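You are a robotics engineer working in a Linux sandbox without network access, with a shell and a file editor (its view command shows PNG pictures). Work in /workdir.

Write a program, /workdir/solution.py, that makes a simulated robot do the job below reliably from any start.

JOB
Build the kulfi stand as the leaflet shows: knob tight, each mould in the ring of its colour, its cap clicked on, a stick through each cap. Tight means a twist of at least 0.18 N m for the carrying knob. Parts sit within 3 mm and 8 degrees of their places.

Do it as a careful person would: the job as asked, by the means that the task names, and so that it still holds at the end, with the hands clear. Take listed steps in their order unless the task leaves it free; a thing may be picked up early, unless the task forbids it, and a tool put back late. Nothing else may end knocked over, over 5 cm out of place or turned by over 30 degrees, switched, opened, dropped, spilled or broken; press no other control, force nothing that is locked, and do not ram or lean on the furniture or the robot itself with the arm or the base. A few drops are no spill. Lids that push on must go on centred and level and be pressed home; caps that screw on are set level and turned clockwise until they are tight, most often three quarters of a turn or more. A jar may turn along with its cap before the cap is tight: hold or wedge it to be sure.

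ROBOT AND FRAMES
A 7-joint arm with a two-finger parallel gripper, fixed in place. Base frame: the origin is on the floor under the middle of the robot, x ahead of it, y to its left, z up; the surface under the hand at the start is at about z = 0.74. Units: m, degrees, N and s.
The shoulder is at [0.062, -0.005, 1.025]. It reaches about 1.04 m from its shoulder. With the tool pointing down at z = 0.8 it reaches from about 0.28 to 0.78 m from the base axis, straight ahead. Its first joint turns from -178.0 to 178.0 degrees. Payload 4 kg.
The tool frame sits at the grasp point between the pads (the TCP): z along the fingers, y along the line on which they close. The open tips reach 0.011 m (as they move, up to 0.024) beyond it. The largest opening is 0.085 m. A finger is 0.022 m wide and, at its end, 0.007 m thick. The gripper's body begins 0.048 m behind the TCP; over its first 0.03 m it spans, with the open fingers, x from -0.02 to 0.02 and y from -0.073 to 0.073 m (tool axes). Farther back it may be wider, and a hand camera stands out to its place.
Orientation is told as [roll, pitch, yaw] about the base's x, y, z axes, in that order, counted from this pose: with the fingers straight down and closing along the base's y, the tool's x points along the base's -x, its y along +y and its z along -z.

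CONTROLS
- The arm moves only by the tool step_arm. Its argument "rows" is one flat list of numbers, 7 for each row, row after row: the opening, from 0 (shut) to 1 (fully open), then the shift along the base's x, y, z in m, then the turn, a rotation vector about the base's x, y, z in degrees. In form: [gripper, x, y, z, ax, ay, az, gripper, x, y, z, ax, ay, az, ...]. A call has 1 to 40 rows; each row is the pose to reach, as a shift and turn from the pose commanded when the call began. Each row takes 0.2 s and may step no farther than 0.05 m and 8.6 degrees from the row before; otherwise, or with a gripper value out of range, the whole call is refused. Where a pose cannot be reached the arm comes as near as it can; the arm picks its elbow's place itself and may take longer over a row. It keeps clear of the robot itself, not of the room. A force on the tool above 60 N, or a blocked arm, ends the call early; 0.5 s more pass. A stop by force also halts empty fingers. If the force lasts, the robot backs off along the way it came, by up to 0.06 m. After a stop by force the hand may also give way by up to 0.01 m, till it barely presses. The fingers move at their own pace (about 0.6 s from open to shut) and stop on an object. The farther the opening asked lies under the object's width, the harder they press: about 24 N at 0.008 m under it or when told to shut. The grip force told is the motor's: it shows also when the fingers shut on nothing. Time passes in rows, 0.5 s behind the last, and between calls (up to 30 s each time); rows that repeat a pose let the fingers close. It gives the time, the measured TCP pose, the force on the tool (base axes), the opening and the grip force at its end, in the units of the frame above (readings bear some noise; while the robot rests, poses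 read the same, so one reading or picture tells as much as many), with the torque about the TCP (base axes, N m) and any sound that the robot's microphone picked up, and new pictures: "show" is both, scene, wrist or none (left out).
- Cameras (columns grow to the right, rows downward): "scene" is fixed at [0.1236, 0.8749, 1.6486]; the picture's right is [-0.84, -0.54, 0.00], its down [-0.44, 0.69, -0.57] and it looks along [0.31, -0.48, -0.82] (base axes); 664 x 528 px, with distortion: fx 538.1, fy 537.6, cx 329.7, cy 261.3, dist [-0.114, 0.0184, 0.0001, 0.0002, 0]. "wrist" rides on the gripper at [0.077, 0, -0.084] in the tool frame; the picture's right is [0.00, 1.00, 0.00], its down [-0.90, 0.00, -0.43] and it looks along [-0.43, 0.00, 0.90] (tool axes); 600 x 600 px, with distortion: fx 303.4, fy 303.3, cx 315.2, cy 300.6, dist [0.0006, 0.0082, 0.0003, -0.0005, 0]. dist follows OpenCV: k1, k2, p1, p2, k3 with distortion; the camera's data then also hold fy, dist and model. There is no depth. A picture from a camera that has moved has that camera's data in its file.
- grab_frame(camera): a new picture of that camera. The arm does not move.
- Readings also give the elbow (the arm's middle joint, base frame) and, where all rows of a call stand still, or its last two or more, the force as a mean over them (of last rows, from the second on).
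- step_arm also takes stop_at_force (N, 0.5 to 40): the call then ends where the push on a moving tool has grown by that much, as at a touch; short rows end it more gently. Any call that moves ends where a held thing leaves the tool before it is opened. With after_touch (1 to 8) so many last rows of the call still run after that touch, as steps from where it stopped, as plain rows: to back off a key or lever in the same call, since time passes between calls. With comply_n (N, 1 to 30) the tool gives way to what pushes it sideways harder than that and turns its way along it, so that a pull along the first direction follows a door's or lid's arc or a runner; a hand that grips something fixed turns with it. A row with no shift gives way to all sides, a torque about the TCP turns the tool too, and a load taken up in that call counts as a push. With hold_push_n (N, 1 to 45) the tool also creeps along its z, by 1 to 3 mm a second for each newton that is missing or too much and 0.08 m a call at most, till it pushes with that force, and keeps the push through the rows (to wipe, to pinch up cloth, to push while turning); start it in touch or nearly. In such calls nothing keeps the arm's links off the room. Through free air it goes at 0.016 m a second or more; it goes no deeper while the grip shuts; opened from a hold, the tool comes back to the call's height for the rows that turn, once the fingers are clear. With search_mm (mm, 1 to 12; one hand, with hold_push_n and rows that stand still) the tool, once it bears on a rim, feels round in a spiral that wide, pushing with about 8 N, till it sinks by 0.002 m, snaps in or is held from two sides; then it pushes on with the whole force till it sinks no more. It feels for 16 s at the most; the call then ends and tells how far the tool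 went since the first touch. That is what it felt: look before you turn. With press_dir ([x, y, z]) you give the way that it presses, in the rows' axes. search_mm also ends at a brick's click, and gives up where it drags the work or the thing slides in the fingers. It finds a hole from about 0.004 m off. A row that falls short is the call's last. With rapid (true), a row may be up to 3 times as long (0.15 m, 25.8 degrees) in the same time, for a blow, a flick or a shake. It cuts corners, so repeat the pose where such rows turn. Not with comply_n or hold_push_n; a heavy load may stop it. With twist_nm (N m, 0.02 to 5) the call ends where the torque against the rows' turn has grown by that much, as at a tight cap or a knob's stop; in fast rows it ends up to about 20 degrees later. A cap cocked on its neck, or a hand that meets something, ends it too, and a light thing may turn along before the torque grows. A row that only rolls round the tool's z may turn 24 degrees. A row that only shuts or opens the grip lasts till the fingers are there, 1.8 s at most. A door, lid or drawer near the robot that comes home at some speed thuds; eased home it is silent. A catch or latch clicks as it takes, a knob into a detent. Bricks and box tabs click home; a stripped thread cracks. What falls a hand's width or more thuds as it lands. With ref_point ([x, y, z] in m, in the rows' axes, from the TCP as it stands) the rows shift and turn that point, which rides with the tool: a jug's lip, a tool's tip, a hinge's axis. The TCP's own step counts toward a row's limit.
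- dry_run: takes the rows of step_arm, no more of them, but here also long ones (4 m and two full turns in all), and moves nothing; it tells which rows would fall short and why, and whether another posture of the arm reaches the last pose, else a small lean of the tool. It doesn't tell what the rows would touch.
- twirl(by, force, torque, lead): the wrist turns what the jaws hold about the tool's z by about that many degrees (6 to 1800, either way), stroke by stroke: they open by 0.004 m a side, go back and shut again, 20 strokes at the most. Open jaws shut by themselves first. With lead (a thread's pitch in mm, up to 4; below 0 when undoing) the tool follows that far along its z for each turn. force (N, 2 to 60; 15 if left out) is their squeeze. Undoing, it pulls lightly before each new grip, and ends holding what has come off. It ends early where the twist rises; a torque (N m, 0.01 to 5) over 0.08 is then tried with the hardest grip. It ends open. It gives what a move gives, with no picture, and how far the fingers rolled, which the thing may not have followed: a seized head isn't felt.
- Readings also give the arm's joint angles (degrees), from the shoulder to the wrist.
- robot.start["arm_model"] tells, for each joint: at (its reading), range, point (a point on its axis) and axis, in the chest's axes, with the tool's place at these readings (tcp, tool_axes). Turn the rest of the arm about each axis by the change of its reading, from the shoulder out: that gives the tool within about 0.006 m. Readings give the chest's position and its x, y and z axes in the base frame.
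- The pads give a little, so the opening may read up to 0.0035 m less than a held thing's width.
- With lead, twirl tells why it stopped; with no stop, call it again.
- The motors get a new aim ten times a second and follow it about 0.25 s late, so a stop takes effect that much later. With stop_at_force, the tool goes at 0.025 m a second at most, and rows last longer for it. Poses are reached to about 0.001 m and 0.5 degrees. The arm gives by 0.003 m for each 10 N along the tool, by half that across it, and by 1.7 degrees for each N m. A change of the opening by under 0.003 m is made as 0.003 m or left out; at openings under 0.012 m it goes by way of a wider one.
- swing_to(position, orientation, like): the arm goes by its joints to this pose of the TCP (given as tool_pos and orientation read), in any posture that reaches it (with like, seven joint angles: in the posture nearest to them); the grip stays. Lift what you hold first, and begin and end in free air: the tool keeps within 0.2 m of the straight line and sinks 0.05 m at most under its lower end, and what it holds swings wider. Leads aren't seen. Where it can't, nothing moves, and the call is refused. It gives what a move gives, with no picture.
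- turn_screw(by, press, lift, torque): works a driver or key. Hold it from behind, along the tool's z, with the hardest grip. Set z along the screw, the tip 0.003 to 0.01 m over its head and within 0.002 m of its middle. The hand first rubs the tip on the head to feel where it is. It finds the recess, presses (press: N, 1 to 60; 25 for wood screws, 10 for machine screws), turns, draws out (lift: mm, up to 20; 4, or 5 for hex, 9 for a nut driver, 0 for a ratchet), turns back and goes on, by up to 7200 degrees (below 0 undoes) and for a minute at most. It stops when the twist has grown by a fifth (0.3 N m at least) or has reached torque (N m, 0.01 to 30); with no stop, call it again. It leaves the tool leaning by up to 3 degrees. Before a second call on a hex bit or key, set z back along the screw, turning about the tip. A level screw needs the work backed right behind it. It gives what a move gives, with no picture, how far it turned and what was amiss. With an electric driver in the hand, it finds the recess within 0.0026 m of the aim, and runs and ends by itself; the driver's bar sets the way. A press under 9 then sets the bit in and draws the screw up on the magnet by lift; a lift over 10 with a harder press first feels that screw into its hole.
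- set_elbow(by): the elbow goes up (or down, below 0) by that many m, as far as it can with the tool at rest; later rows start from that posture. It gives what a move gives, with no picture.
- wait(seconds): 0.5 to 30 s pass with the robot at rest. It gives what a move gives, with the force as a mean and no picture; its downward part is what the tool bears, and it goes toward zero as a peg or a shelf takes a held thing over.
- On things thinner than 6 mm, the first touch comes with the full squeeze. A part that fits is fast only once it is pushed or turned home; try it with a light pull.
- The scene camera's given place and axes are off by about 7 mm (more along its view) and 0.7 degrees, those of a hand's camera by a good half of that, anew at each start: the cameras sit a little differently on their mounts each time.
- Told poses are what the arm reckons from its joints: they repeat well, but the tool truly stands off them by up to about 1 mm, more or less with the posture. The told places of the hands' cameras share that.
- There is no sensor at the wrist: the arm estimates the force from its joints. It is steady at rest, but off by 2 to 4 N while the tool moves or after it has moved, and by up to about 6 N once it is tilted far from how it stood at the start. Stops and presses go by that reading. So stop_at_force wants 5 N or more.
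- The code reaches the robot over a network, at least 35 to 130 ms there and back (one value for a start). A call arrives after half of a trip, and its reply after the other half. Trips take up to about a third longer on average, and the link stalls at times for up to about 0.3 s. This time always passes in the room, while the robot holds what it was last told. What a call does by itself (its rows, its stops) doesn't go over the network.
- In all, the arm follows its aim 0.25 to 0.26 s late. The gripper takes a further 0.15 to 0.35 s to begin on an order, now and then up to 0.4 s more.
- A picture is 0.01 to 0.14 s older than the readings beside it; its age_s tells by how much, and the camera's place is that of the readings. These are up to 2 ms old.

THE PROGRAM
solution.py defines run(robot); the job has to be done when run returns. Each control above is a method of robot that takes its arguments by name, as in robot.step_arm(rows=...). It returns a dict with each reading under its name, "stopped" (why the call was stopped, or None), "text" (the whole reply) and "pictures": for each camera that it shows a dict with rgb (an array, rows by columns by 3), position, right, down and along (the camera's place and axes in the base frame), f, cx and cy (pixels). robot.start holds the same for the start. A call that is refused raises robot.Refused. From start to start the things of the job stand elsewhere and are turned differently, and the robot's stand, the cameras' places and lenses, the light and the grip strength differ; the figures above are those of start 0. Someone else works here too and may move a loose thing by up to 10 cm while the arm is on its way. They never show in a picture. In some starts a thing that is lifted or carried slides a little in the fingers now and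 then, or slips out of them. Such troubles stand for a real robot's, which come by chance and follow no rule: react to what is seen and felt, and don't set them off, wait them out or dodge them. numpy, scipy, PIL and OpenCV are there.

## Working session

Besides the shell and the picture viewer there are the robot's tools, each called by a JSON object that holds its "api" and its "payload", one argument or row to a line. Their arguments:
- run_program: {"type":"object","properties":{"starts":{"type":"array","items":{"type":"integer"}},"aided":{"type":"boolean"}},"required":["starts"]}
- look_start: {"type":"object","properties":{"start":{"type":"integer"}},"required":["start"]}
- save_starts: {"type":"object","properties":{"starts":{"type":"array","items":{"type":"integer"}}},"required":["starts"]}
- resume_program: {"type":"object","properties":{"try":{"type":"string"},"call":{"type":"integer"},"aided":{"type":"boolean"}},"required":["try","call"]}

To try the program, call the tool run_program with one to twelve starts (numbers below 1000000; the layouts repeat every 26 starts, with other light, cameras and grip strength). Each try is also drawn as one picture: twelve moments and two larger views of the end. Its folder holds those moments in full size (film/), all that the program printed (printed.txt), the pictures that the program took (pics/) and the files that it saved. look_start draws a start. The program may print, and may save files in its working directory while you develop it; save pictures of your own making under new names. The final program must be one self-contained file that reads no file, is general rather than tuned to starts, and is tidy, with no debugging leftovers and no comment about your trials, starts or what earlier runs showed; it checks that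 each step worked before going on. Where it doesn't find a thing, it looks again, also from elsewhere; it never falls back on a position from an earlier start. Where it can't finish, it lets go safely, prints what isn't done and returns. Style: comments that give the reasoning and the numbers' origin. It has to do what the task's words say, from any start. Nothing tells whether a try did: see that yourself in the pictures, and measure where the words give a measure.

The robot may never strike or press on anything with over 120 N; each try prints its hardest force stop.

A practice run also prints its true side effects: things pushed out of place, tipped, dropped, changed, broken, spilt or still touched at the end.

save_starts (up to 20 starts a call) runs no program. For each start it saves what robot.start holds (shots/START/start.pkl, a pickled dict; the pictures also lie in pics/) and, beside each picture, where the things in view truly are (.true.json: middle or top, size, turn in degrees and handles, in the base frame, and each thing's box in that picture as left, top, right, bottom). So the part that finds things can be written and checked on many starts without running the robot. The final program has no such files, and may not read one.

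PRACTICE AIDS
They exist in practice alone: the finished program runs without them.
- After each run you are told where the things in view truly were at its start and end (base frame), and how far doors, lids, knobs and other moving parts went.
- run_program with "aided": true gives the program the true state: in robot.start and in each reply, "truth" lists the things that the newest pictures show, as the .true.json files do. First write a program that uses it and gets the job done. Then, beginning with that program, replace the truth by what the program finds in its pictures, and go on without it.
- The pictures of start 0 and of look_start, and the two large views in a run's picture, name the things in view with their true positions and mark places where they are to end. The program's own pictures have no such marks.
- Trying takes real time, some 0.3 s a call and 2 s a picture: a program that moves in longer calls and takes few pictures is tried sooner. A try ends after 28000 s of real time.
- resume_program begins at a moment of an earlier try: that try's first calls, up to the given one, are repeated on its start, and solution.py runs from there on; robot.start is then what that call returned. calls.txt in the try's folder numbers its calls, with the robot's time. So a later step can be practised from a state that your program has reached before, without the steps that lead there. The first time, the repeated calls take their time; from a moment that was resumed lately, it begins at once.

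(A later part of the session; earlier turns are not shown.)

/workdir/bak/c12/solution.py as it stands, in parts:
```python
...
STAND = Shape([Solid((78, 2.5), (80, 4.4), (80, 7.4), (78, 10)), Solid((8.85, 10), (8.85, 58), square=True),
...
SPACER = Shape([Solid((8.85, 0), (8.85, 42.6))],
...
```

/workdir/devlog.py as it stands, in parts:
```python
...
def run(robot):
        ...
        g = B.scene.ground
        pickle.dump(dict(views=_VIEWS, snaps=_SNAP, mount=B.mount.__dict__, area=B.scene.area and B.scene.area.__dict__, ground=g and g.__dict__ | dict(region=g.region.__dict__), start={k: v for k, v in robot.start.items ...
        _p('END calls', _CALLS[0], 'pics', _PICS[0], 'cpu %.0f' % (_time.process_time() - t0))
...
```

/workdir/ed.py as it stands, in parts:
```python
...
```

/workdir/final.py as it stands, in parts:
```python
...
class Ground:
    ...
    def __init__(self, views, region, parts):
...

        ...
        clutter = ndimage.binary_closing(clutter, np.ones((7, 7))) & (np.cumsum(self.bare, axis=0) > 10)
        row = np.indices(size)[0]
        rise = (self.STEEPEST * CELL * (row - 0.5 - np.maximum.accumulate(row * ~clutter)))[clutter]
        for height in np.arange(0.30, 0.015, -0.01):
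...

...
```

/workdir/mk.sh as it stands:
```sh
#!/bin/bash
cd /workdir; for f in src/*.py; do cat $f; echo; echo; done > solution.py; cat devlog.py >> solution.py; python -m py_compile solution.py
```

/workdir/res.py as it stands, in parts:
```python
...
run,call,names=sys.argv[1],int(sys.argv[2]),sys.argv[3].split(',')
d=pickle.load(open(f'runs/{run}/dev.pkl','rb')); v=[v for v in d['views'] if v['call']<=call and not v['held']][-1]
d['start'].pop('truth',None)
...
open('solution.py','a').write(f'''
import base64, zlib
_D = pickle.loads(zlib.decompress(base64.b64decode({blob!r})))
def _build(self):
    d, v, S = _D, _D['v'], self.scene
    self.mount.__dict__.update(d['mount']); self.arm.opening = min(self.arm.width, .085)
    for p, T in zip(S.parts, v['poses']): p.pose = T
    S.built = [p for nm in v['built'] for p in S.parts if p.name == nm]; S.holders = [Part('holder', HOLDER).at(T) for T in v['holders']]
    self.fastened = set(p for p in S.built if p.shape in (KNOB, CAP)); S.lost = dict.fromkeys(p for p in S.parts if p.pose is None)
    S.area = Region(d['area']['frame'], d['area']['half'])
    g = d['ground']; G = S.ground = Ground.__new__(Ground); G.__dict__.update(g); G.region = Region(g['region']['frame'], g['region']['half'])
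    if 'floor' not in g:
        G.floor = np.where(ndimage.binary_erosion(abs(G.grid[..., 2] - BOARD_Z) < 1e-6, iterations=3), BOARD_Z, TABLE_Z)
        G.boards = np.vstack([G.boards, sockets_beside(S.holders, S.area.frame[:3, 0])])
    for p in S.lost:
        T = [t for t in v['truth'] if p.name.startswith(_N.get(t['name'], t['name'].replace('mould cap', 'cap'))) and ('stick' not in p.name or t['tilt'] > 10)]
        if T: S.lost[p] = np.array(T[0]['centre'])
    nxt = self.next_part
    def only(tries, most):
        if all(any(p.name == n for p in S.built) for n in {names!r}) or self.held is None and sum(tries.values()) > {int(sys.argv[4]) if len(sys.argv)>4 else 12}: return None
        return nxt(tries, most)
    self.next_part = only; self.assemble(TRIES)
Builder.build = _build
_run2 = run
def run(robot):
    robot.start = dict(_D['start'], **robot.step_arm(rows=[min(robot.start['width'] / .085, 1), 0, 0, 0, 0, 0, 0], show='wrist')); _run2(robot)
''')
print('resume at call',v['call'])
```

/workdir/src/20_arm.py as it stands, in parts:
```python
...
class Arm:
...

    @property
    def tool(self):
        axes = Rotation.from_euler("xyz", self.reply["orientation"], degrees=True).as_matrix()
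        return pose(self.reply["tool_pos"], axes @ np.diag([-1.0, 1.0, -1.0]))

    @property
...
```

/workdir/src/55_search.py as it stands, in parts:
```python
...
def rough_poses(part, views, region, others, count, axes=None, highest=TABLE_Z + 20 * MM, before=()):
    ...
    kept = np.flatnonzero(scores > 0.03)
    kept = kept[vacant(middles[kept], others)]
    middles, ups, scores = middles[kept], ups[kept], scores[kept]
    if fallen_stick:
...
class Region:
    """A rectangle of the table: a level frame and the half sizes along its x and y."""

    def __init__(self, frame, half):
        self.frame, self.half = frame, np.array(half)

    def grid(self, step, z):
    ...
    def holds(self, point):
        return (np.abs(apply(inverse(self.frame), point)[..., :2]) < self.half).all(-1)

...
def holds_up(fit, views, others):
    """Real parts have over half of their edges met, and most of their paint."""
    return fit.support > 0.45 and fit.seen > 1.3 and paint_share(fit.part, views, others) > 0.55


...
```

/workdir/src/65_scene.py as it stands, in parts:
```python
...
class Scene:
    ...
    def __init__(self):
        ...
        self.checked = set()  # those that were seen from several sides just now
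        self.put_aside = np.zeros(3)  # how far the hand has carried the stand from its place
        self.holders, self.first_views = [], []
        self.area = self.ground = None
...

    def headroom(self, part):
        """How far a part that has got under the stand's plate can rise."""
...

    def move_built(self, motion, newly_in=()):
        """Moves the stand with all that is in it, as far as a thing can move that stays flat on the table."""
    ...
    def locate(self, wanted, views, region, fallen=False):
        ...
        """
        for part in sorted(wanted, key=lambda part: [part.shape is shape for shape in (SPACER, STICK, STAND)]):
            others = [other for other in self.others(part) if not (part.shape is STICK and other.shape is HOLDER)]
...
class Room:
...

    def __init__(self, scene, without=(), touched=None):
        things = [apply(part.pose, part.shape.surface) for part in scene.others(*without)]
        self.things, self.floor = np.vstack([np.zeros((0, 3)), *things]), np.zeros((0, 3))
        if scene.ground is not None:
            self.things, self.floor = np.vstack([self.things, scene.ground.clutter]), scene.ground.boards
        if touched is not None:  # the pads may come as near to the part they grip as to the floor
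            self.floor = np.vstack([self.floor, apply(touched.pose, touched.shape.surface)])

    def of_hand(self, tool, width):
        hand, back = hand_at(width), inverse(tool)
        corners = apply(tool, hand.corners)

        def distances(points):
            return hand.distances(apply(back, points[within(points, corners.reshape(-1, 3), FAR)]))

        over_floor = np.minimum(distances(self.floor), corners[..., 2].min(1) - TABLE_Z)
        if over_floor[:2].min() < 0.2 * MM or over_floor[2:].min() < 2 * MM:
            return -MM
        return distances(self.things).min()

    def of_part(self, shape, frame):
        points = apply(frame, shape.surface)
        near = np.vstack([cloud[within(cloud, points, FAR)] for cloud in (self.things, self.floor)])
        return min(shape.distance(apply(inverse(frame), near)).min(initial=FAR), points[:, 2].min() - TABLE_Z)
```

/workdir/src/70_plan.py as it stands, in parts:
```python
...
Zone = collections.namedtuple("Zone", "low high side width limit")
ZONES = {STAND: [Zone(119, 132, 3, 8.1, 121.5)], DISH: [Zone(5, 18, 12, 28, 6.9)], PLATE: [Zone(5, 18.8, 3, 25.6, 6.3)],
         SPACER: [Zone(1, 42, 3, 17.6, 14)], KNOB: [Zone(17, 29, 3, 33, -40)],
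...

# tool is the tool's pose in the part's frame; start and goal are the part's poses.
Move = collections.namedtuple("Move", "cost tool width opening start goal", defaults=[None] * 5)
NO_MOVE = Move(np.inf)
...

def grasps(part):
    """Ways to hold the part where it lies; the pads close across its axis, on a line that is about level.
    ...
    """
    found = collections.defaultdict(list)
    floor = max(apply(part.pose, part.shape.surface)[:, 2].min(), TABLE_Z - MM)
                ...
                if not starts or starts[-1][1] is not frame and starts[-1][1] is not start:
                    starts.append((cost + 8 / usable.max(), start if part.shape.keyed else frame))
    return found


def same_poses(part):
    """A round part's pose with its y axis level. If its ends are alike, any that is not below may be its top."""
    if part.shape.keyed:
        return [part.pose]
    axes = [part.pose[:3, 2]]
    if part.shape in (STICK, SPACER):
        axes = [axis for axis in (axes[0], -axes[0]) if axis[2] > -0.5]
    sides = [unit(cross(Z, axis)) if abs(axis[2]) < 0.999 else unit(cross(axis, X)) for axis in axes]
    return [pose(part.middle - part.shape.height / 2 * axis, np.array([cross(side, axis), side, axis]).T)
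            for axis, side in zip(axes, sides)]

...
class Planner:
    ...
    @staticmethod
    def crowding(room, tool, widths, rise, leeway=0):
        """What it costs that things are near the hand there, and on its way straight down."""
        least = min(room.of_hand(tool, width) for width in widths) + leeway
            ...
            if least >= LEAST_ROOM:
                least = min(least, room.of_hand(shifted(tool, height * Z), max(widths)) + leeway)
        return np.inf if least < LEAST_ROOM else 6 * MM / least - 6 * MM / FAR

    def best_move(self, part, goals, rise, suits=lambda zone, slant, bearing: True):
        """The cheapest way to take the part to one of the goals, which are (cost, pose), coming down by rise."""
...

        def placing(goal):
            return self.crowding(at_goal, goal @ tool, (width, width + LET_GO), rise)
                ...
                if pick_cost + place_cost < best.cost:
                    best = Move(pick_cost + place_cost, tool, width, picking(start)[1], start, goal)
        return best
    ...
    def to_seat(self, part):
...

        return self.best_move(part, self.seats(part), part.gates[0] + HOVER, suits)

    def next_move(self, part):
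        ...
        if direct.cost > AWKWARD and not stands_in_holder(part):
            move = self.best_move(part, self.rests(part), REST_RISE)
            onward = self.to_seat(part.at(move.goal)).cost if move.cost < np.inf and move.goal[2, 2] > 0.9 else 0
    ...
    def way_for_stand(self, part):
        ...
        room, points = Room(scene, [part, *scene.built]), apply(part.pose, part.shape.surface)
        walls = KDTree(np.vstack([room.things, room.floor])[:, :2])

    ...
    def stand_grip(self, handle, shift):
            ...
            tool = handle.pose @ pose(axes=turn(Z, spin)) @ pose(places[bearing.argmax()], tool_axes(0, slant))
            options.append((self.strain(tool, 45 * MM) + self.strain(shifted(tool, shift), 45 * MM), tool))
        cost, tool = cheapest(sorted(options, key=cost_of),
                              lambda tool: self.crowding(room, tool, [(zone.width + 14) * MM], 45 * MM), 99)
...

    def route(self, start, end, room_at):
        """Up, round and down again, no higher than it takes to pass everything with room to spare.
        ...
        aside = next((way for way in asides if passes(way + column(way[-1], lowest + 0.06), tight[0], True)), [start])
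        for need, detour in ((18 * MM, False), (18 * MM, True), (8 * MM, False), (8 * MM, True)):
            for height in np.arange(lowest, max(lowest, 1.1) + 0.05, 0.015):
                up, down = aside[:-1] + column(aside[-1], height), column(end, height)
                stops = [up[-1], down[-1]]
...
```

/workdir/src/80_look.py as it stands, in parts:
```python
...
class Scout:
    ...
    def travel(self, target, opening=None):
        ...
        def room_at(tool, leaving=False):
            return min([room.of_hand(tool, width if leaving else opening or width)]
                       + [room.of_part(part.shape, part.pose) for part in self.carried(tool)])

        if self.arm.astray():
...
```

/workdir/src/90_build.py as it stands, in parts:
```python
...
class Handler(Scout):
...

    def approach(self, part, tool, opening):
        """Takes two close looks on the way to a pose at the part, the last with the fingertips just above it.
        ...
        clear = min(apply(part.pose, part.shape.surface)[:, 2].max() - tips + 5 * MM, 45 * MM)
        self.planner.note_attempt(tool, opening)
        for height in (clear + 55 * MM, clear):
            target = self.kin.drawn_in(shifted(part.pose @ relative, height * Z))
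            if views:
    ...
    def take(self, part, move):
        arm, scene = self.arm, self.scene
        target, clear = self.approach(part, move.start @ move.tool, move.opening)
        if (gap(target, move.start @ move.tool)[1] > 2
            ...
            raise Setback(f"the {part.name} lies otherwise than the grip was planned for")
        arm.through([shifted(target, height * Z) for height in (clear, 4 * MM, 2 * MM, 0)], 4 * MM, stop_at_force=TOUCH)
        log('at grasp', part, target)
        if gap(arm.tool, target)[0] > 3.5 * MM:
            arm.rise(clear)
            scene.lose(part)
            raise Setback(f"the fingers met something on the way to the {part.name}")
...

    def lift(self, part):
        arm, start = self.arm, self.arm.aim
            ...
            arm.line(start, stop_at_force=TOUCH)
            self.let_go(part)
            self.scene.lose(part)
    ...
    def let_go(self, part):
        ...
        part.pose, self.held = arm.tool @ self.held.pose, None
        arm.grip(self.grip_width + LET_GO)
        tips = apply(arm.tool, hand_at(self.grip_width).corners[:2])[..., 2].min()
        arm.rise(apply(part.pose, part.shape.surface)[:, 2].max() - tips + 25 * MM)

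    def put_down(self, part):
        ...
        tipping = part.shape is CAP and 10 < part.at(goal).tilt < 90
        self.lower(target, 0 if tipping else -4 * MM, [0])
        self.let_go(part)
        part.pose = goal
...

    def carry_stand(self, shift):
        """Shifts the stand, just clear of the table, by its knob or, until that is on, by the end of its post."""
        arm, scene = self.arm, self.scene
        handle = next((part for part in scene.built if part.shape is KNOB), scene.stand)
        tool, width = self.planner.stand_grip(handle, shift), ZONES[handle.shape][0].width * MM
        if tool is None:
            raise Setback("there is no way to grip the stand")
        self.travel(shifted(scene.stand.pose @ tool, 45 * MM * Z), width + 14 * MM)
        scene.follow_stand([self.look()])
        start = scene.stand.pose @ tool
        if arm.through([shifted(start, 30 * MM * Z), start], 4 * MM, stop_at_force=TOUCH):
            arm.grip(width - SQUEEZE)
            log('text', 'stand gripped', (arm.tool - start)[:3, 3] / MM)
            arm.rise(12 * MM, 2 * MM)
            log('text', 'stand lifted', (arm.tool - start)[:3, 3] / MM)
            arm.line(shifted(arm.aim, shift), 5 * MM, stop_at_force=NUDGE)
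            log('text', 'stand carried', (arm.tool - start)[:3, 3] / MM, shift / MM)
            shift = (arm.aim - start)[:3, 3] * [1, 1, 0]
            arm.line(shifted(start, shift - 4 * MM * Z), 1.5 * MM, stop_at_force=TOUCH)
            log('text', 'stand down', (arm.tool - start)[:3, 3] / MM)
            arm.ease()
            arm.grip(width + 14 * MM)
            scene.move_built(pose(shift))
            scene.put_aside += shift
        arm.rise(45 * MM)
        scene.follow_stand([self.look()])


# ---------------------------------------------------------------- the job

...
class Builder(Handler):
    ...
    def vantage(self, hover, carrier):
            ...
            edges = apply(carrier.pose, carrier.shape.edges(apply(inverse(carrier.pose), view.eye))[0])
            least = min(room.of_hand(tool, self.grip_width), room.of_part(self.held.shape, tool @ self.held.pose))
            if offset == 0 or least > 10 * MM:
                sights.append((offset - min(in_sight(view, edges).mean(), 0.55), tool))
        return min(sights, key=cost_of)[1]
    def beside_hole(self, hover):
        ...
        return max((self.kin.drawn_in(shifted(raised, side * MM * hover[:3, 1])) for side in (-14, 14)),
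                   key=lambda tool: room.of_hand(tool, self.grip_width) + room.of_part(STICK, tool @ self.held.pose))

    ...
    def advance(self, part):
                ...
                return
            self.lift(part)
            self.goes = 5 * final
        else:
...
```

```bash
cd /workdir && cat > e4.py <<'E'
from ed import *
# ---- planner
sub(70,"ZONES = {STAND: [Zone(119, 132, 3, 8.1, 121.5)], DISH","ZONES = {STAND: [Zone(80, 118, 3, 9.8, 88)], DISH")
sub(70,'''# tool is the tool's pose in the part's frame; start and goal are the part's poses.
Move = collections.namedtuple("Move", "cost tool width opening start goal", defaults=[None] * 5)''',
'''# tool is the tool's pose in the part's frame, way is where the hand comes from, start and goal are the part's poses.
Move = collections.namedtuple("Move", "cost tool width opening way start goal", defaults=[None] * 6)''')
between(70,'def grasps(part):','    found = collections','''def grasps(part, suits=lambda zone, slant, bearing: True):
    """Ways to hold the part where it lies; the pads close across its axis, on a line that is about level.

    Each is the tool's pose in the part's frame, the width, and the (cost, pose) that the part may count as having.
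    """
''')
sub(70,'''                    starts.append((cost + 8 / usable.max(), start if part.shape.keyed else frame))
    return found
''','''                    starts.append((cost + 8 / usable.max(), start if part.shape.keyed else frame))
    for (zone, slant, place, spin), starts in found.items():
        tcp, bearing = (values[place] for values in pad_places(zone, slant)[:2])
        if suits(zone, slant, bearing):
            yield pose(axes=turn(Z, spin)) @ pose(tcp, tool_axes(0, slant)), zone.width * MM, starts


def pinches(part):
    """A cap that is on its edge can also be held like a coin, by its faces, with the tips just short of its neck."""
    if part.shape is CAP and 25 < part.tilt < 155:
        starts, width = [(3, part.pose @ pose(axes=turn(Z, spin))) for spin in range(0, 360, 10)], 11.2 * MM
        for roll in (-90, 90):
            yield pose([10 * MM + fingertip(width), 0, width / 2], tool_axes(0, -90) @ turn(Z, roll)), width, starts
''')
sub(70,'''    def crowding(room, tool, widths, rise, leeway=0):
        """What it costs that things are near the hand there, and on its way straight down."""''','''    def crowding(room, tool, widths, rise, leeway=0, way=Z):
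        """What it costs that things are near the hand there, and on its straight way there."""''')
sub(70,"room.of_hand(shifted(tool, height * Z), max(widths)) + leeway)","room.of_hand(shifted(tool, height * way), max(widths)) + leeway)")
between(70,'    def best_move(','        def placing(goal):','''    def best_move(self, part, grips, goals, rise):
        """The cheapest way to take the part to one of the goals, which are (cost, pose), coming down by rise."""
        at_start, at_goal = Room(self.scene, [part], part), Room(self.scene, [part])
        options, best = [], NO_MOVE
        for tool, width, starts in grips:
            picks = sorted(((cost + self.strain(start @ tool, 45 * MM), start) for cost, start in starts), key=cost_of)
            if np.isfinite(picks[0][0]) and goals:
                places = sorted(((cost + self.strain(goal @ tool, rise), goal) for cost, goal in goals), key=cost_of)
                options.append((picks[0][0] + places[0][0], tool, width, picks, places))

        def picking(start):
            """The hand comes straight down or, where something overhangs, along its fingers."""
            at, choices = start @ tool, []
            for cost, opening in ((0, width + 14 * MM), (0.4, width + 6 * MM)):
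                for more, way in ((0, Z), (2, -at[:3, 2])):
                    crowding = self.crowding(at_start, at, (width + 2 * MM, opening), 60 * MM, way=way)
                    choices.append((crowding + cost + more + self.doubt(at, opening), opening, way))
                    if crowding < 2:
                        break
            return min(choices, key=cost_of)

''')
sub(70,"picking(start)[1], start, goal)","*picking(start)[1:], start, goal)")
sub(70,"self.best_move(part, self.seats(part), part.gates[0] + HOVER, suits)","self.best_move(part, grasps(part, suits), self.seats(part), part.gates[0] + HOVER)")
sub(70,"self.best_move(part, self.rests(part), REST_RISE)","self.best_move(part, [*grasps(part), *pinches(part)], self.rests(part), REST_RISE)")
sub(70,'''            options.append((self.strain(tool, 45 * MM) + self.strain(shifted(tool, shift), 45 * MM), tool))
''','''            cost = self.strain(tool, 45 * MM) + self.strain(shifted(tool, shift), 45 * MM)
            options.append((cost + abs(tool[:3, 0] @ unit(shift)), tool))  # between the pads it could swivel
''')
between(70,'    def route(self','        for need, detour in','''    def column(self, tool, height, step=0.02):
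        rises = np.linspace(0, height - tool[2, 3], int((height - tool[2, 3]) / step) + 2)[1:]
        return [tool] + [self.kin.drawn_in(shifted(tool, rise * Z)) for rise in rises]

    def way_out(self, start, room_at):
        """The shortest way, in small steps, from under the plate or the knob to where the hand can go straight up."""
        def free(tool):
            return self.kin.margin(tool) > least_margin and room_at(tool) >= need

        least_margin, need = min(-6, self.kin.margin(start) - 3), min(room_at(start) - 1.5 * MM, LEAST_ROOM)
        ways, seen = [((0, 0, 0), [start])], {(0, 0, 0)}
        for cell, way in ways:
            if all(map(free, self.column(way[-1], way[-1][2, 3] + 0.07, 8 * MM))):
                return way
            for onward in map(tuple, np.add(cell, list(itertools.product((0, -1, 1), (0, -1, 1), (1, 0))))):
                tool = shifted(start, 7 * MM * np.array(onward))
                if onward not in seen and len(seen) < 1500 and free(tool):
                    ways.append((onward, way + [tool]))
                seen.add(onward)
        return [start]

    def route(self, start, end, room_at):
        """Up, round and down, no higher than it takes to pass all with room to spare: the way up, and the rest."""
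        def passes(poses, need, leaving=False):
            return all(self.kin.margin(tool) > least_margin and room_at(tool, leaving) >= need for tool in poses)

        least_margin = min(-6, self.kin.margin(start) - 3, self.kin.margin(end) - 3)
        tight = [min(room - 1.5 * MM, LEAST_ROOM) for room in (room_at(start, True), room_at(end))]
        aside = self.way_out(start, lambda tool: room_at(tool, True))
        lowest = max(aside[-1][2, 3], end[2, 3])
''')
sub(70,"up, down = aside[:-1] + column(aside[-1], height), column(end, height)","up, down = aside[:-1] + self.column(aside[-1], height), self.column(end, height)")
# ---- scene
sub(65,"        self.put_aside = np.zeros(3)  # how far the hand has carried the stand from its place\n","        self.home = None  # where the stand stood, if the hand has had to carry it aside\n")
between(65,'    def headroom(','    def move_built','''    @property
    def put_aside(self):
        return np.zeros(3) if self.home is None else self.stand.pose[:3, 3] - self.home

''')
between(65,'    def __init__(self, scene, without=(), touched=None):',None,'''    def __init__(self, scene, without=(), touched=None):
        nothing, ground = np.zeros((0, 3)), scene.ground
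        self.things = np.vstack([ground.clutter if ground else nothing]
                                + [apply(part.pose, part.shape.surface) for part in scene.others(*without)])
        self.boards = ground.boards if ground else nothing
        self.touched = apply(touched.pose, touched.shape.surface) if touched else nothing

    def of_hand(self, tool, width):
        """The pads may all but touch the floor and the part that they grip, but a board's edge is less certain."""
        hand, back = hand_at(width), inverse(tool)
        corners = apply(tool, hand.corners)

        def distances(points):
            return hand.distances(apply(back, points[within(points, corners.reshape(-1, 3), FAR)]))

        lowest, to_boards = corners[..., 2].min(1), distances(self.boards)
        least = np.min([to_boards, distances(self.touched), lowest - TABLE_Z], axis=0)
        if least[:2].min() < 0.2 * MM or least[2:].min() < 2 * MM:
            return -MM
        return min(distances(self.things).min(), to_boards.min() + 2 * MM if lowest.min() < BOARD_Z else FAR)

    def of_part(self, shape, frame):
        points = apply(frame, shape.surface)
        near = np.vstack([cloud[within(cloud, points, FAR)] for cloud in (self.things, self.boards)])
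        return min(shape.distance(apply(inverse(frame), near)).min(initial=FAR), points[:, 2].min() - TABLE_Z)

    def of_both(self, tool, width, held):
        return min(self.of_hand(tool, width), self.of_part(held.shape, tool @ held.pose) if held else FAR)
''')
sub(70,"np.vstack([room.things, room.floor])","np.vstack([room.things, room.boards])")
sub(80,'''            return min([room.of_hand(tool, width if leaving else opening or width)]
                       + [room.of_part(part.shape, part.pose) for part in self.carried(tool)])
''','''            return room.of_both(tool, width if leaving else opening or width, self.held)
''')
sub(90,'''            least = min(room.of_hand(tool, self.grip_width), room.of_part(self.held.shape, tool @ self.held.pose))
            if offset == 0 or least > 10 * MM:
''','''            if offset == 0 or room.of_both(tool, self.grip_width, self.held) > 10 * MM:
''')
# ---- leaflet
sub(60,'''        row = np.indices(size)[0]
''','''        self.leaflet = ndimage.binary_erosion(ndimage.binary_opening(clutter, np.ones((21, 21))), iterations=3)
        row = np.indices(size)[0]
''')
sub(55,'''    """A rectangle of the table: a level frame and the half sizes along its x and y."""

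    def __init__(self, frame, half):
        self.frame, self.half = frame, np.array(half)
''','''    """A rectangle of the table: a level frame, the half sizes along its x and y, and a test for what is left out."""

    def __init__(self, frame, half, barred=lambda point: np.False_):
        self.frame, self.half, self.barred = frame, np.array(half), barred
''')
sub(55,"point)[..., :2]) < self.half).all(-1)","point)[..., :2]) < self.half).all(-1) & ~self.barred(point)")
sub(55,"    kept = kept[vacant(middles[kept], others)]\n","    kept = kept[vacant(middles[kept], others) & ~region.barred(middles[kept])]\n")
sub(65,'''        for part in sorted(wanted, key''','''        if self.ground:  # the leaflet's drawings look like parts
            region = Region(region.frame, region.half, lambda point: self.ground.leaflet[self.ground.cell(point)])
        for part in sorted(wanted, key''')
sub(55,'''    """Real parts have over half of their edges met, and most of their paint."""
    return fit.support > 0.45 and fit.seen > 1.3 and paint_share(fit.part, views, others) > 0.55
''','''    """Real parts have over half of their edges met, and most of their paint. A half-hidden one has to fit better."""
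    return (fit.seen > 0.75 and fit.support > (0.45 if fit.seen > 1.3 else 0.58)
            and paint_share(fit.part, views, others) > 0.55)
''')
# ---- handler
between(90,'    def approach(self','        self.planner.note_attempt','''    def approach(self, part, move):
        """Takes two close looks on the way to the grip, the last with the fingertips just short of the part.

        Returns the tool's pose for the grip as it has to be after these looks, and how far from it the tool stands.
        """
        tool, opening = move.start @ move.tool, move.opening
        scene, views, relative = self.scene, [], inverse(part.pose) @ tool
        tips = (apply(tool, hand_at(opening).corners[:2]) @ move.way).min()
        clear = min((apply(part.pose, part.shape.surface) @ move.way).max() - tips + 5 * MM, 45 * MM)
''')
sub(90,"shifted(part.pose @ relative, height * Z))","shifted(part.pose @ relative, height * move.way))")
sub(90,"self.approach(part, move.start @ move.tool, move.opening)","self.approach(part, move)")
sub(90,'''        arm.through([shifted(target, height * Z) for height in (clear, 4 * MM, 2 * MM, 0)], 4 * MM, stop_at_force=TOUCH)
''','''        way_in = [shifted(target, height * move.way) for height in (clear, 4 * MM, 2 * MM, 0)]
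        arm.through(way_in, 4 * MM, stop_at_force=TOUCH)
''')
sub(90,"            arm.rise(clear)\n","            arm.line(self.kin.drawn_in(shifted(arm.aim, clear * move.way)), 0.01)\n")
between(90,'    def lift(self, part):','            self.let_go(part)','''    def lift(self, part, straight):
        arm, start, room = self.arm, self.arm.aim, Room(self.scene)
        way = [shifted(start, 2 * MM * Z)]
        if not straight:
            way = self.planner.way_out(way[0], lambda tool: room.of_both(tool, self.grip_width, self.held))
        way += [self.kin.drawn_in(shifted(way[-1], height * MM * Z)) for height in (4, 12, 24, 38)]
        log('lift', len(way) - 5, (way[-5] - start)[:3, 3] / MM)
        for _ in range(2):  # a part may stick a little, but the stand, which weighs 13 N, must not come along
            if arm.through(way, stop_at_force=10):
                break
            way = way[np.argmin([gap(tool, arm.tool)[0] for tool in way[:-1]]) + 1:] + way[-1:]
        else:
            arm.line(start, stop_at_force=TOUCH)
''')
sub(90,"        self.lower(target, 0 if tipping else -4 * MM, [0])\n","        # Pressed on a board's edge, a stick would be levered out of the fingers.\n        self.lower(target, 0 if tipping else -1.5 * MM if part.shape is STICK else -4 * MM, [0])\n")
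between(90,'    def carry_stand(self','# ---------------------------------------------------------------- the job','''    def carry_stand(self, shift):
        """Shifts the stand, just clear of the table, by its post or its knob. By the loose spacer it is slid along."""
        arm, scene = self.arm, self.scene
        handle = [part for part in scene.built if part.shape in (STAND, SPACER, KNOB)][-1]
        tool, width = self.planner.stand_grip(handle, shift), ZONES[handle.shape][0].width * MM
        if tool is None:
            raise Setback("there is no way to grip the stand")
        self.travel(shifted(scene.stand.pose @ tool, 55 * MM * Z), width + 14 * MM)
        scene.follow_stand([self.look()])
        start, scene.home = scene.stand.pose @ tool, scene.stand.pose[:3, 3] - scene.put_aside
        if arm.through([shifted(start, 50 * MM * Z), start], 4 * MM, stop_at_force=TOUCH):
            arm.grip(width - SQUEEZE)
            log('text', 'stand gripped', (arm.tool - start)[:3, 3] / MM)
            if arm.rise(12 * MM, 2 * MM):
                log('text', 'stand lifted', (arm.tool - start)[:3, 3] / MM)
                arm.line(shifted(arm.aim, shift), 5 * MM, stop_at_force=20 if handle.shape is SPACER else NUDGE)
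            log('text', 'stand carried', (arm.tool - start)[:3, 3] / MM, shift / MM)
            shift = (arm.tool - start)[:3, 3] * [1, 1, 0]
            arm.line(shifted(start, shift - 4 * MM * Z), 1.5 * MM, stop_at_force=TOUCH)
            log('text', 'stand down', (arm.tool - start)[:3, 3] / MM)
            arm.ease()
            arm.grip(width + 14 * MM)
            scene.move_built(pose(shift))
        arm.rise(55 * MM)
        scene.follow_stand([self.look()])


''')
sub(90,"            self.lift(part)\n","            self.lift(part, straight=not stray)\n")
E
python e4.py && ./mk.sh && python chk.py; export OMP_NUM_THREADS=1 OPENBLAS_NUM_THREADS=1; cat > t67.py <<'E'
from rv import *
for run,n,name in (('036_start72',1379,'blue cap'),('036_start72',1476,'blue cap'),('036_start76',1408,'red cap+'),('036_start73',1440,'red mould'),('036_start72',1221,'blue mould'),('036_start76',1087,'spacer tube'),('036_start76',1772,'stick for the red cap')):
    R=Run(run); S=R.scene(n); p=S.by[name.strip('+')]
    if '+' in name:
        for q in S.parts[3:5]: q.pose=seat_of(q); S.built.append(q)
    P=Planner(S,R.K); t=time.time(); m,final=P.next_move(p)
    print(run,n,name,round(p.tilt),final,round(m.cost,1),'' if m.tool is None else (round(m.width*1000),round(m.opening*1000),round(angle_between(m.tool[:3,2],-Z)),(m.tool[:3,3]*1000).round(),m.way,round(p.at(m.goal).tilt)),round(time.time()-t))
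    if m.tool is not None:
        held=p.at(inverse(m.tool)); room=Room(S,[p]); t=time.time(); s=shifted(m.start@m.tool,2*MM*Z)
        w=P.way_out(s,lambda tool: room.of_both(tool,m.width,held)); print('   way',room.of_both(s,m.width,held),[((x-s)[:3,3]*1000).round() for x in w],round(time.time()-t,1))
E
python t67.py
```

```text
undefined B in _p 2649
undefined B in log 2671
undefined B in run 2703
unused local v in log 2671
unused local B in _i 2713
attr never read other 948
attr never read other 948
036_start72 1379 blue cap 37 True 6.8 (15, 21, 4, array([-0.,  0., 38.]), array([-0.64 , -0.075,  0.764]), 0) 68
   way -0.00519118915490574 [array([0., 0., 0.])] 0.0
036_start72 1476 blue cap 37 True 7.4 (15, 21, 16, array([ 1.,  0., 39.]), array([-0.779, -0.128,  0.614]), 0) 70
   way -0.004646525114024913 [array([0., 0., 0.])] 0.0
036_start76 1408 red cap+ 134 True inf  18
036_start73 1440 red mould 78 False 7.9 (32, 46, 82, array([22.,  0., 14.]), array([0., 0., 1.]), 78) 33
   way 0.0003518139643755129 [array([0., 0., 0.]), array([-7., -7.,  7.])] 0.2
036_start72 1221 blue mould 79 True inf  15
036_start76 1087 spacer tube 94 True inf  6
036_start76 1772 stick for the red cap 90 False 3.5 (5, 19, 90, array([23.,  0., 62.]), array([0., 0., 1.]), 90) 6
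   way 0.0019811340600243144 [array([0., 0., 0.])] 0.0
```

```bash
cd /workdir && cat > e4.py <<'E'
from ed import *
sub(65,"        return min(self.of_hand(tool, width), self.of_part(held.shape, tool @ held.pose) if held else FAR)\n","        return np.array([self.of_hand(tool, width), self.of_part(held.shape, tool @ held.pose) if held else FAR])\n")
sub(90,"room.of_both(tool, self.grip_width, self.held) > 10 * MM","room.of_both(tool, self.grip_width, self.held).min() > 10 * MM")
sub(70,"and room_at(tool) >= need\n","and all(room_at(tool) >= need)\n")
sub(70,"min(room_at(start) - 1.5 * MM, LEAST_ROOM)","np.minimum(room_at(start) - 1.5 * MM, LEAST_ROOM)")
sub(70,"and room_at(tool, leaving) >= need for","and room_at(tool, leaving).min() >= need for")
sub(70,"[min(room - 1.5 * MM, LEAST_ROOM) for room in","[min(room.min() - 1.5 * MM, LEAST_ROOM) for room in")
sub(90,"key=lambda tool: room.of_hand(tool, self.grip_width) + room.of_part(STICK, tool @ self.held.pose))","key=lambda tool: room.of_both(tool, self.grip_width, self.held).sum())")
E
python e4.py; export OMP_NUM_THREADS=1 OPENBLAS_NUM_THREADS=1; cat > t68.py <<'E'
from rv import *
for run,n,name in (('036_start72',1379,'blue cap'),('036_start76',1408,'red cap+')):
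    R=Run(run); S=R.scene(n); p=S.by[name.strip('+')]
    if '+' in name:
        for q in S.parts[3:5]: q.pose=seat_of(q); S.built.append(q)
    P=Planner(S,R.K); room=Room(S,[p],p); r2=Room(S,[p]); out=[]
    for tool,w,starts in pinches(p):
        print(tool.round(3))
        for c,st in starts:
            T=st@tool
            out.append((min(room.of_hand(T,w+2*MM),room.of_hand(T,w+6*MM))*1000,r2.of_hand(T,w+6*MM)*1000,min(room.of_hand(shifted(T,-h*MM*T[:3,2]),w+6*MM) for h in (15,30,45))*1000,T[2,1],angle_between(T[:3,2],-Z),R.K.margin(T),R.K.margin(shifted(T,.045*Z))))
    out=np.array(sorted(out,reverse=True)); print(out[:10].round(1))
E
python t68.py
```

```text
[[ 0.     0.    -1.     0.034]
 [ 1.    -0.     0.     0.   ]
 [-0.    -1.    -0.     0.006]
 [ 0.     0.     0.     1.   ]]
[[ 0.    -0.    -1.     0.034]
 [-1.    -0.     0.     0.   ]
 [-0.     1.    -0.     0.006]
 [ 0.     0.     0.     1.   ]]
[[ -1.   -1.   -1.    0.8 126.5 -11.8 -12.2]
 [ -1.   -1.   -1.    0.8 126.4 -13.  -13.6]
 [ -1.   -1.   -1.    0.8 125.4 -11.9 -12.3]
 [ -1.   -1.   -1.    0.8 124.9 -13.3 -15.5]
 [ -1.   -1.   -1.    0.8 123.1 -13.9 -14.4]
 [ -1.   -1.   -1.    0.8 122.3 -17.3 -17. ]
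 [ -1.   -1.   -1.    0.8 119.8 -18.2 -18.8]
 [ -1.   -1.   -1.    0.8 115.6 -23.9 -24.6]
 [ -1.   -1.   -1.    0.8 114.3 -28.9 -28.3]
 [ -1.   -1.   -1.    0.8 109.3 -34.1 -33.9]]
[[ 0.     0.    -1.     0.034]
 [ 1.    -0.     0.     0.   ]
 [-0.    -1.    -0.     0.006]
 [ 0.     0.     0.     1.   ]]
[[ 0.    -0.    -1.     0.034]
 [-1.    -0.     0.     0.   ]
 [-0.     1.    -0.     0.006]
 [ 0.     0.     0.     1.   ]]
[[ -1.   -1.   -1.    0.7 135.4 -17.  -17. ]
 [ -1.   -1.   -1.    0.7 135.3 -20.3 -18.8]
 [ -1.   -1.   -1.    0.7 133.8 -17.  -17. ]
 [ -1.   -1.   -1.    0.7 130.6 -17.   -4.4]
 [ -1.   -1.   -1.    0.7 126.2  -2.9  -4.2]
 [ -1.   -1.   -1.    0.7 120.8  -1.5  -2. ]
 [ -1.   -1.   -1.    0.7 114.7  -2.2  -2.2]
 [ -1.   -1.   -1.    0.7 108.1 -10.4 -10.5]
 [ -1.   -1.   -1.    0.7 100.1 -62.9 -64.6]
 [ -1.   -1.   -1.    0.7  94.1 -34.9 -35.1]]
```

```bash
cd /workdir && cat > e4.py <<'E'
from ed import *
sub(70,"for spin in range(0, 360, 10)], 11.2 * MM","for spin in range(0, 360, 10)], 11.5 * MM")
E
python e4.py; export OMP_NUM_THREADS=1 OPENBLAS_NUM_THREADS=1; sed -i '/print(tool.round/d' t68.py; python t68.py
```

```text
[[ -1.   -1.   -1.    0.8 126.5 -11.8 -12.2]
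 [ -1.   -1.   -1.    0.8 126.4 -13.  -13.6]
 [ -1.   -1.   -1.    0.8 125.4 -11.9 -12.3]
 [ -1.   -1.   -1.    0.8 124.9 -13.  -15.5]
 [ -1.   -1.   -1.    0.8 123.1 -13.9 -14.4]
 [ -1.   -1.   -1.    0.8 122.3 -17.3 -17. ]
 [ -1.   -1.   -1.    0.8 119.8 -18.2 -18.8]
 [ -1.   -1.   -1.    0.8 115.6 -23.9 -24.6]
 [ -1.   -1.   -1.    0.8 114.3 -28.9 -28.3]
 [ -1.   -1.   -1.    0.8 109.3 -34.1 -33.9]]
[[ -1.   -1.   -1.    0.7 135.4 -17.  -17. ]
 [ -1.   -1.   -1.    0.7 135.3 -20.3 -18.8]
 [ -1.   -1.   -1.    0.7 133.8 -17.  -17. ]
 [ -1.   -1.   -1.    0.7 130.6 -17.   -4.4]
 [ -1.   -1.   -1.    0.7 126.2  -2.9  -4.2]
 [ -1.   -1.   -1.    0.7 120.8  -1.5  -2. ]
 [ -1.   -1.   -1.    0.7 114.7  -2.2  -2.2]
 [ -1.   -1.   -1.    0.7 108.1 -10.4 -10.5]
 [ -1.   -1.   -1.    0.7 100.1 -62.9 -64.6]
 [ -1.   -1.   -1.    0.7  94.1 -34.9 -35.1]]
```

```bash
cd /workdir && export OMP_NUM_THREADS=1 OPENBLAS_NUM_THREADS=1; sed -i 's/print(out\[:10\]/print(out[out[:,4]<75][:12]/' t68.py; python t68.py; sed -n 40,72p src/44_hand.py
```

```text
[[ -4.1  -4.1  -3.3   0.8  69.3 -42.1 -44.9]
 [ -4.1  -4.1  -3.3  -0.8  69.3 -42.1 -44.9]
 [ -4.1  -4.1  -3.2  -0.8  65.7  39.1  37.7]
 [ -4.1  -4.1  -3.2   0.8  65.7  39.1  37.7]
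 [ -4.2  -4.1  -0.9   0.8  53.5 -17.  -18.3]
 [ -4.2  -4.1  -0.9  -0.8  53.5 -17.  -18.3]
 [ -4.3  -4.   -3.4   0.8  61.3  34.1  32. ]
 [ -4.3  -4.   -3.4  -0.8  61.3  34.1  32. ]
 [ -4.3  -4.3  -1.8   0.8  54.6 -21.8 -24.4]
 [ -4.3  -4.3  -1.8  -0.8  54.6 -21.8 -24.4]
 [ -4.3  -4.3  -1.4  -0.8  53.6  -1.2  -4.4]
 [ -4.3  -4.3  -1.4   0.8  53.6  -1.2  -4.4]]
[[ -3.   -3.    5.8  -0.7  46.6  47.5  47.6]
 [ -3.   -3.    7.4  -0.7  44.7  34.2  32. ]
 [ -3.   -3.    5.8   0.7  46.6  21.2  16.7]
 [ -3.   -3.    7.4   0.7  44.7   9.    5.4]
 [ -3.3  -3.3   1.6   0.7  44.6  -3.9  -7.9]
 [ -3.3  -3.3   1.6  -0.7  44.6   4.4   0.4]
 [ -3.4  -3.3   3.6  -0.7  50.   36.2  38.1]
 [ -3.4  -3.3   3.6   0.7  50.   36.2  31.6]
 [ -4.3  -4.3  -3.3   0.7  66.3 -16.2 -13.7]
 [ -4.3  -4.3  -3.3  -0.7  66.3 -16.2 -13.7]
 [ -4.3  -4.3   1.    0.7  54.6  30.7  30.6]
 [ -4.3  -4.3   1.   -0.7  54.6  30.7  30.6]]
        self.add_bar([77, 0, -83], [91, 0, -112], 18, 18, rounding=4)  # camera, with room for its mount's error
        self.add_bar([30, 0, -122], [85, 0, -100], 9, 12)  # its bracket
        self.add_bar([30, 0, -157], [82, 0, -157], 24, 50, rounding=12)  # housing above the camera
        self.add_bar([-30, 0, -127], [-63, 0, -127], 22, 20)  # plug opposite
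        signs = np.array(list(itertools.product((-1, 1), repeat=3)))
        self.corners = np.array([apply(frame, signs * (half - 0.3 * rounding)) for frame, half, rounding in self.boxes])

    def add_bar(self, a, b, half_x, half_y, rounding=0):
        a, b = np.array(a) * MM, np.array(b) * MM
        along = unit(b - a)
        x = X if a[0] == b[0] else cross(Y, along)
        frame = pose((a + b) / 2, np.array([x, cross(along, x), along]).T)
        self.boxes.append((frame, np.array([half_x * MM, half_y * MM, norm(b - a) / 2]), rounding * MM))

    def distances(self, points):
        """For each box, its distance from the nearest of the points: below zero if one is inside, FAR at most."""
        result = np.full(len(self.boxes), FAR)
        points = points[within(points, self.corners.reshape(-1, 3), FAR)]
        for index, (frame, half, rounding) in enumerate(self.boxes if len(points) else ()):
            near = points[within(points, self.corners[index], FAR + 0.3 * rounding)]
            if len(near):
                over = np.abs((near - frame[:3, 3]) @ frame[:3, :3]) - (half - rounding)
                result[index] = (norm(np.maximum(over, 0)) + np.minimum(over.max(1), 0)).min() - rounding
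        return np.minimum(result, FAR)


def within(points, corners, margin):
    return ((points > corners.min(0) - margin) & (points < corners.max(0) + margin)).all(1)


@functools.lru_cache(64)
def hand_at(width):
    return Hand(width)
```

```bash
cd /workdir && cat > e4.py <<'E'
from ed import *
between(70,'def pinches(part):','def same_poses','''def pinches(part):
    """A cap that is on its edge can also be held like a coin, by its faces; 13 mm in, the tips are near its neck."""
    if part.shape is CAP and 25 < part.tilt < 155:
        starts, width = [part.pose @ pose(axes=turn(Z, spin)) for spin in range(0, 360, 10)], 11.5 * MM
        for roll, depth in itertools.product((-90, 90), (5.5, 9, 13)):
            tool = pose([CAP.radius - depth * MM + fingertip(width), 0, width / 2], tool_axes(0, -90) @ turn(Z, roll))
            yield tool, width, [(2 + 12 / depth, start) for start in starts]


''')
sub(90,'''        arm.grip(self.grip_width + LET_GO)
        tips = apply(arm.tool''','''        arm.grip(self.grip_width + LET_GO)
        if part.shape is CAP and abs(arm.tool[:3, 1] @ part.pose[:3, 2]) > 0.7:  # a pinched cap leans on a finger
            arm.line(arm.aim @ pose(-20 * MM * Z), 4 * MM)
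        tips = apply(arm.tool''')
sub(90,"        arm.rise(apply(part.pose, part.shape.surface)[:, 2].max() - tips + 25 * MM)","        arm.rise(max(apply(part.pose, part.shape.surface)[:, 2].max() - tips + 25 * MM, 0))")
E
python e4.py; export OMP_NUM_THREADS=1 OPENBLAS_NUM_THREADS=1; python t67.py
```

```text
036_start72 1379 blue cap 37 True 6.8 (15, 21, 4, array([-0.,  0., 38.]), array([-0.64 , -0.075,  0.764]), 0) 68
   way [ 0.004 -0.005] [array([0., 0., 0.]), array([ 0., -7.,  7.])] 0.1
036_start72 1476 blue cap 37 True 7.4 (15, 21, 16, array([ 1.,  0., 39.]), array([-0.779, -0.128,  0.614]), 0) 70
   way [ 0.005 -0.005] [array([0., 0., 0.]), array([ 0., -7.,  7.])] 0.1
036_start76 1408 red cap+ 134 False 9.3 (12, 18, 90, array([43.,  0.,  6.]), array([0., 0., 1.]), 30) 16
   way [ 0.007 -0.001] [array([0., 0., 0.]), array([0., 7., 7.])] 0.1
036_start73 1440 red mould 78 False 7.9 (32, 46, 82, array([22.,  0., 14.]), array([0., 0., 1.]), 78) 37
   way [0.008 0.   ] [array([0., 0., 0.]), array([-7., -7.,  7.])] 0.2
036_start72 1221 blue mould 79 True inf  16
036_start76 1087 spacer tube 94 True inf  6
036_start76 1772 stick for the red cap 90 False 3.5 (5, 19, 90, array([23.,  0., 62.]), array([0., 0., 1.]), 90) 6
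   way [0.016 0.002] [array([0., 0., 0.])] 0.0
```

```bash
cd /workdir && cat > res3.py <<'E'
"""python res3.py RUN:CALL:'names':maxtries ... : a harness for several resumes, told apart by the chest's place."""
import pickle,sys,base64,zlib,os,glob
L=[]
for a in sys.argv[1:]:
    run,call,names,most=a.split(':'); call=int(call)
    d=pickle.load(open(f'runs/{run}/dev.pkl','rb')); v=[v for v in d['views'] if v['call']<=call and not v['held']][-1]
    d['start'].pop('truth',None)
    t=[l for l in open(f'runs/{run}/calls.txt')]
    L.append(dict(d,views=None,snaps=None,v=v,names=names.split(','),most=int(most))); print(run,'resume at call',v['call'])
blob=base64.b64encode(zlib.compress(pickle.dumps(L)))
os.system('./mk.sh')
open('solution.py','a').write(f'''
import base64, zlib
_L = pickle.loads(zlib.decompress(base64.b64decode({blob!r})))
def _build(self):
    d, v, S = _D, _D['v'], self.scene
    self.mount.__dict__.update(d['mount']); self.arm.opening = min(self.arm.width, .085)
    for p, T in zip(S.parts, v['poses']): p.pose = T
    S.built = [p for nm in v['built'] for p in S.parts if p.name == nm]; S.holders = [Part('holder', HOLDER).at(T) for T in v['holders']]
    self.fastened = set(p for p in S.built if p.shape in (KNOB, CAP)); S.lost = dict.fromkeys(p for p in S.parts if p.pose is None)
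    S.area = Region(d['area']['frame'], d['area']['half']); S.checked = set(S.loose())
    g = d['ground']; G = S.ground = Ground.__new__(Ground); G.__dict__.update(g); G.region = Region(g['region']['frame'], g['region']['half'])
    if 'leaflet' not in g:
        c = np.zeros_like(G.bare); c[G.cell(G.clutter)] = True
        G.leaflet = ndimage.binary_erosion(ndimage.binary_opening(c, np.ones((21, 21))), iterations=3)
    for p in S.lost:
        T = [t for t in v['truth'] or [] if p.name.startswith(_N.get(t['name'], t['name'].replace('mould cap', 'cap'))) and ('stick' not in p.name or t['tilt'] > 10)]
        if T: S.lost[p] = np.array(T[0]['centre'])
    nxt = self.next_part
    def only(tries, most):
        if all(any(p.name == n for p in S.built) for n in d['names']) or self.held is None and sum(tries.values()) > d['most']: return None
        want = [p for p in S.parts if p.name in d['names'] and p not in S.built]
        return nxt(tries, most) if self.held else want[0]
    self.next_part = only; self.assemble(TRIES)
Builder.build = _build
_run2 = run
def run(robot):
    global _D
    r = robot.step_arm(rows=[min(robot.start['width'] / .085, 1), 0, 0, 0, 0, 0, 0], show='wrist')
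    _D = min(_L, key=lambda d: norm(np.subtract(d['v']['position'], r['pictures']['wrist']['position'])))
    robot.start = dict(_D['start'], **r); _run2(robot)
''')
E
sed -i 's/area=B.scene.area and B.scene.area.__dict__, ground=g and g.__dict__ | dict(region=g.region.__dict__)/area=B.scene.area and B.scene.area.__dict__ | dict(barred=0), ground=g and g.__dict__ | dict(region=g.region.__dict__ | dict(barred=0))/' devlog.py && grep -c barred devlog.py
python res3.py "036_start76:87:spacer tube,knob:8" "036_start72:379:blue cap:6" "036_start76:408:red cap:6" "036_start73:440:red mould:6"; ls -la solution.py
```

```text
1
036_start76 resume at call 87
036_start72 resume at call 379
036_start76 resume at call 408
036_start73 resume at call 440
-rw-r--r-- 1 agent agent 1317328 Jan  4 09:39 solution.py
```

{"api": "resume_program", "payload": {
  "try": "036_start76",
  "call": 87,
  "aided": true
}}

```text
start 76: the program ran to its end; ended at 593 s after 147 calls; force stops 0; side effects: none; picture: runs/039_start76/film.png
truly, at the start (base frame, m): kulfi stand middle [0.36, -0.635, 0.806], turned 180.0 degrees; drip dish middle [0.554, -0.694, 0.759], turned -178.0 degrees; holder plate middle [0.623, -0.503, 0.767], turned -161.0 degrees; spacer tube middle [0.09, -0.578, 0.771], turned -143.0 degrees; red mould middle [0.067, -0.715, 0.786], turned -180.0 degrees; bamboo stick middle [0.207, -0.53, 0.812], turned 180.0 degrees; yellow mould middle [0.207, -0.715, 0.786], turned -180.0 degrees; bamboo stick middle [0.172, -0.53, 0.812], turned -180.0 degrees; green mould middle [-0.02, -0.635, 0.786], turned -131.0 degrees; bamboo stick middle [0.137, -0.53, 0.812], turned 180.0 degrees; blue mould middle [0.137, -0.715, 0.786], turned -180.0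 degrees; bamboo stick middle [0.102, -0.53, 0.812], turned -180.0 degrees; carrying knob middle [-0.013, -0.496, 0.766], turned -175.0 degrees; red mould cap middle [0.231, -0.613, 0.76], turned -120.0 degrees; yellow mould cap middle [-0.022, -0.79, 0.75], turned 44.0 degrees; green mould cap middle [0.149, -0.642, 0.76], turned -121.0 degrees
truly, at the end (base frame, m): kulfi stand middle [0.359, -0.635, 0.806], turned 178.0 degrees; drip dish middle [0.359, -0.634, 0.759], turned -92.0 degrees; holder plate middle [0.359, -0.635, 0.807], turned 178.0 degrees; spacer tube middle [0.359, -0.634, 0.838], turned -53.0 degrees; red mould middle [0.067, -0.715, 0.786], turned 180.0 degrees; bamboo stick middle [0.207, -0.53, 0.812], turned 180.0 degrees; yellow mould middle [0.207, -0.715, 0.786], turned 180.0 degrees; bamboo stick middle [0.172, -0.53, 0.812], turned 180.0 degrees; green mould middle [-0.02, -0.635, 0.786], turned -131.0 degrees; bamboo stick middle [0.137, -0.53, 0.812], turned 180.0 degrees; blue mould middle [0.137, -0.715, 0.786], turned 180.0 degrees; bamboo stick middle [0.102, -0.53, 0.812], turned 180.0 degrees; carrying knob middle [0.359, -0.635, 0.876], turned -145.0 degrees; red mould cap middle [0.24, -0.614, 0.76], turned -118.0 degrees; yellow mould cap middle [-0.022, -0.79, 0.75], turned 44.0 degrees; green mould cap middle [0.149, -0.642, 0.76], turned -121.0 degrees
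Not done: blue mould, green mould, yellow mould, red mould, blue cap, green cap, yellow cap, red cap, stick for the blue cap, stick for the green cap, stick for the yellow cap, stick for the red cap.
```

```bash
cd /workdir && grep -E "==|SETBACK|stand (gripped|lifted|carried|down)|lift |Error" runs/039_start76/log.txt | cut -c1-170
```

```text
 221.4 == spacer tube final cost inf  call 0
 237.1    z 113.0 F [-0.3  2.3 -0.1] T [ 0.13 -0.01 -0.08] w 10.1 stand gripped [ 0.17 -0.1  -0.76]
 238.8    z 113.1 F [  0.7  -0.8 -11.6] T [ 0.11  0.15 -0.04] w 10.1 stand lifted [-0.63  1.6  -0.66]
 245.7    z 125.6 F [  0.3  -1.2 -12.4] T [ 0.23 -0.06 -0.14] w 10.1 stand carried [-12.03 139.7   11.84] [-12.2  139.47   0.  ]
 248.4    z 116.7 F [  0.    0.5 -10.9] T [-0.02  0.2  -0.12] w 10.1 stand down [-11.73 139.1    2.94]
 270.3 == spacer tube final cost 6.0 slant -68 w 18/32 tcp [24.  0. 32.] call 21
 293.6    lift 0 [0. 0. 2.] F [0.7 0.5 0.2]
 319.6 == knob final cost 0.9 slant 0 w 33/47 tcp [ 0.  0. 36.] call 38
 338.9    lift 0 [0. 0. 2.] F [0.9 1.1 1.2]
 573.0    z 154.9 F [ 2.1 -2.1  0.6] T [ 0.47  0.15 -0.08] w 33.6 stand gripped [ 0.04  0.3  -0.06]
 574.7    z 166.7 F [ -0.6   0.1 -12.5] T [ 0.15 -0.07 -0.22] w 33.6 stand lifted [-0.46  0.1  11.74]
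 580.9    z 162.4 F [  0.9  -0.4 -12. ] T [ 0.3   0.28 -0.17] w 33.6 stand carried [  11.34 -138.1     7.44] [  11.85 -139.17   -0.  ]
 583.9    z 155.0 F [  0.    0.  -10.2] T [ 0.12  0.19 -0.12] w 33.6 stand down [  11.24 -138.5     0.04]
```

{"api": "resume_program", "payload": {
  "try": "036_start72",
  "call": 379,
  "aided": true
}}

```text
start 72: the program ran to its end; ended at 1038 s after 27 calls; force stops 0; side effects: none; picture: runs/040_start72/film.png
truly, at the start (base frame, m): kulfi stand middle [0.362, -0.567, 0.806], turned -175.0 degrees; drip dish middle [0.556, -0.651, 0.759], turned 179.0 degrees; holder plate middle [0.568, -0.466, 0.767], turned -11.0 degrees; spacer tube middle [0.057, -0.48, 0.771], turned -180.0 degrees; red mould middle [0.01, -0.627, 0.786], turned 54.0 degrees; bamboo stick middle [0.207, -0.48, 0.812], turned 180.0 degrees; yellow mould middle [0.207, -0.665, 0.786], turned -180.0 degrees; bamboo stick middle [0.172, -0.48, 0.812], turned -180.0 degrees; green mould middle [-0.024, -0.748, 0.776], turned 92.0 degrees; bamboo stick middle [0.137, -0.48, 0.812], turned 180.0 degrees; blue mould middle [0.137, -0.665, 0.786], turned -180.0 degrees; bamboo stick middle [0.102, -0.48, 0.812], turned -180.0 degrees; carrying knob middle [0.199, -0.435, 0.766], turned 56.0 degrees; red mould cap middle [0.227, -0.599, 0.76], turned 107.0 degrees; yellow mould cap middle [0.07, -0.725, 0.755], turned -84.0 degrees; green mould cap middle [0.137, -0.58, 0.76], turned 180.0 degrees
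truly, at the end (base frame, m): kulfi stand middle [0.344, -0.467, 0.806], turned -175.0 degrees; drip dish middle [0.344, -0.468, 0.759], turned 6.0 degrees; holder plate middle [0.345, -0.468, 0.807], turned -175.0 degrees; spacer tube middle [0.344, -0.467, 0.838], turned -123.0 degrees; red mould middle [0.377, -0.429, 0.79], turned 28.0 degrees; bamboo stick middle [0.207, -0.48, 0.812], turned 180.0 degrees; yellow mould middle [0.304, -0.435, 0.79], turned -46.0 degrees; bamboo stick middle [0.172, -0.48, 0.812], turned 180.0 degrees; green mould middle [0.312, -0.506, 0.79], turned -40.0 degrees; bamboo stick middle [0.137, -0.48, 0.812], turned 180.0 degrees; blue mould middle [0.384, -0.5, 0.79], turned 53.0 degrees; bamboo stick middle [0.102, -0.48, 0.812], turned 180.0 degrees; carrying knob middle [0.344, -0.467, 0.876], turned 73.0 degrees; red mould cap middle [0.227, -0.599, 0.76], turned 107.0 degrees; yellow mould cap middle [0.07, -0.725, 0.755], turned -84.0 degrees; green mould cap middle [0.137, -0.58, 0.76], turned 180.0 degrees
Not done: green cap, yellow cap, red cap, stick for the blue cap, stick for the green cap, stick for the yellow cap, stick for the red cap.
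```

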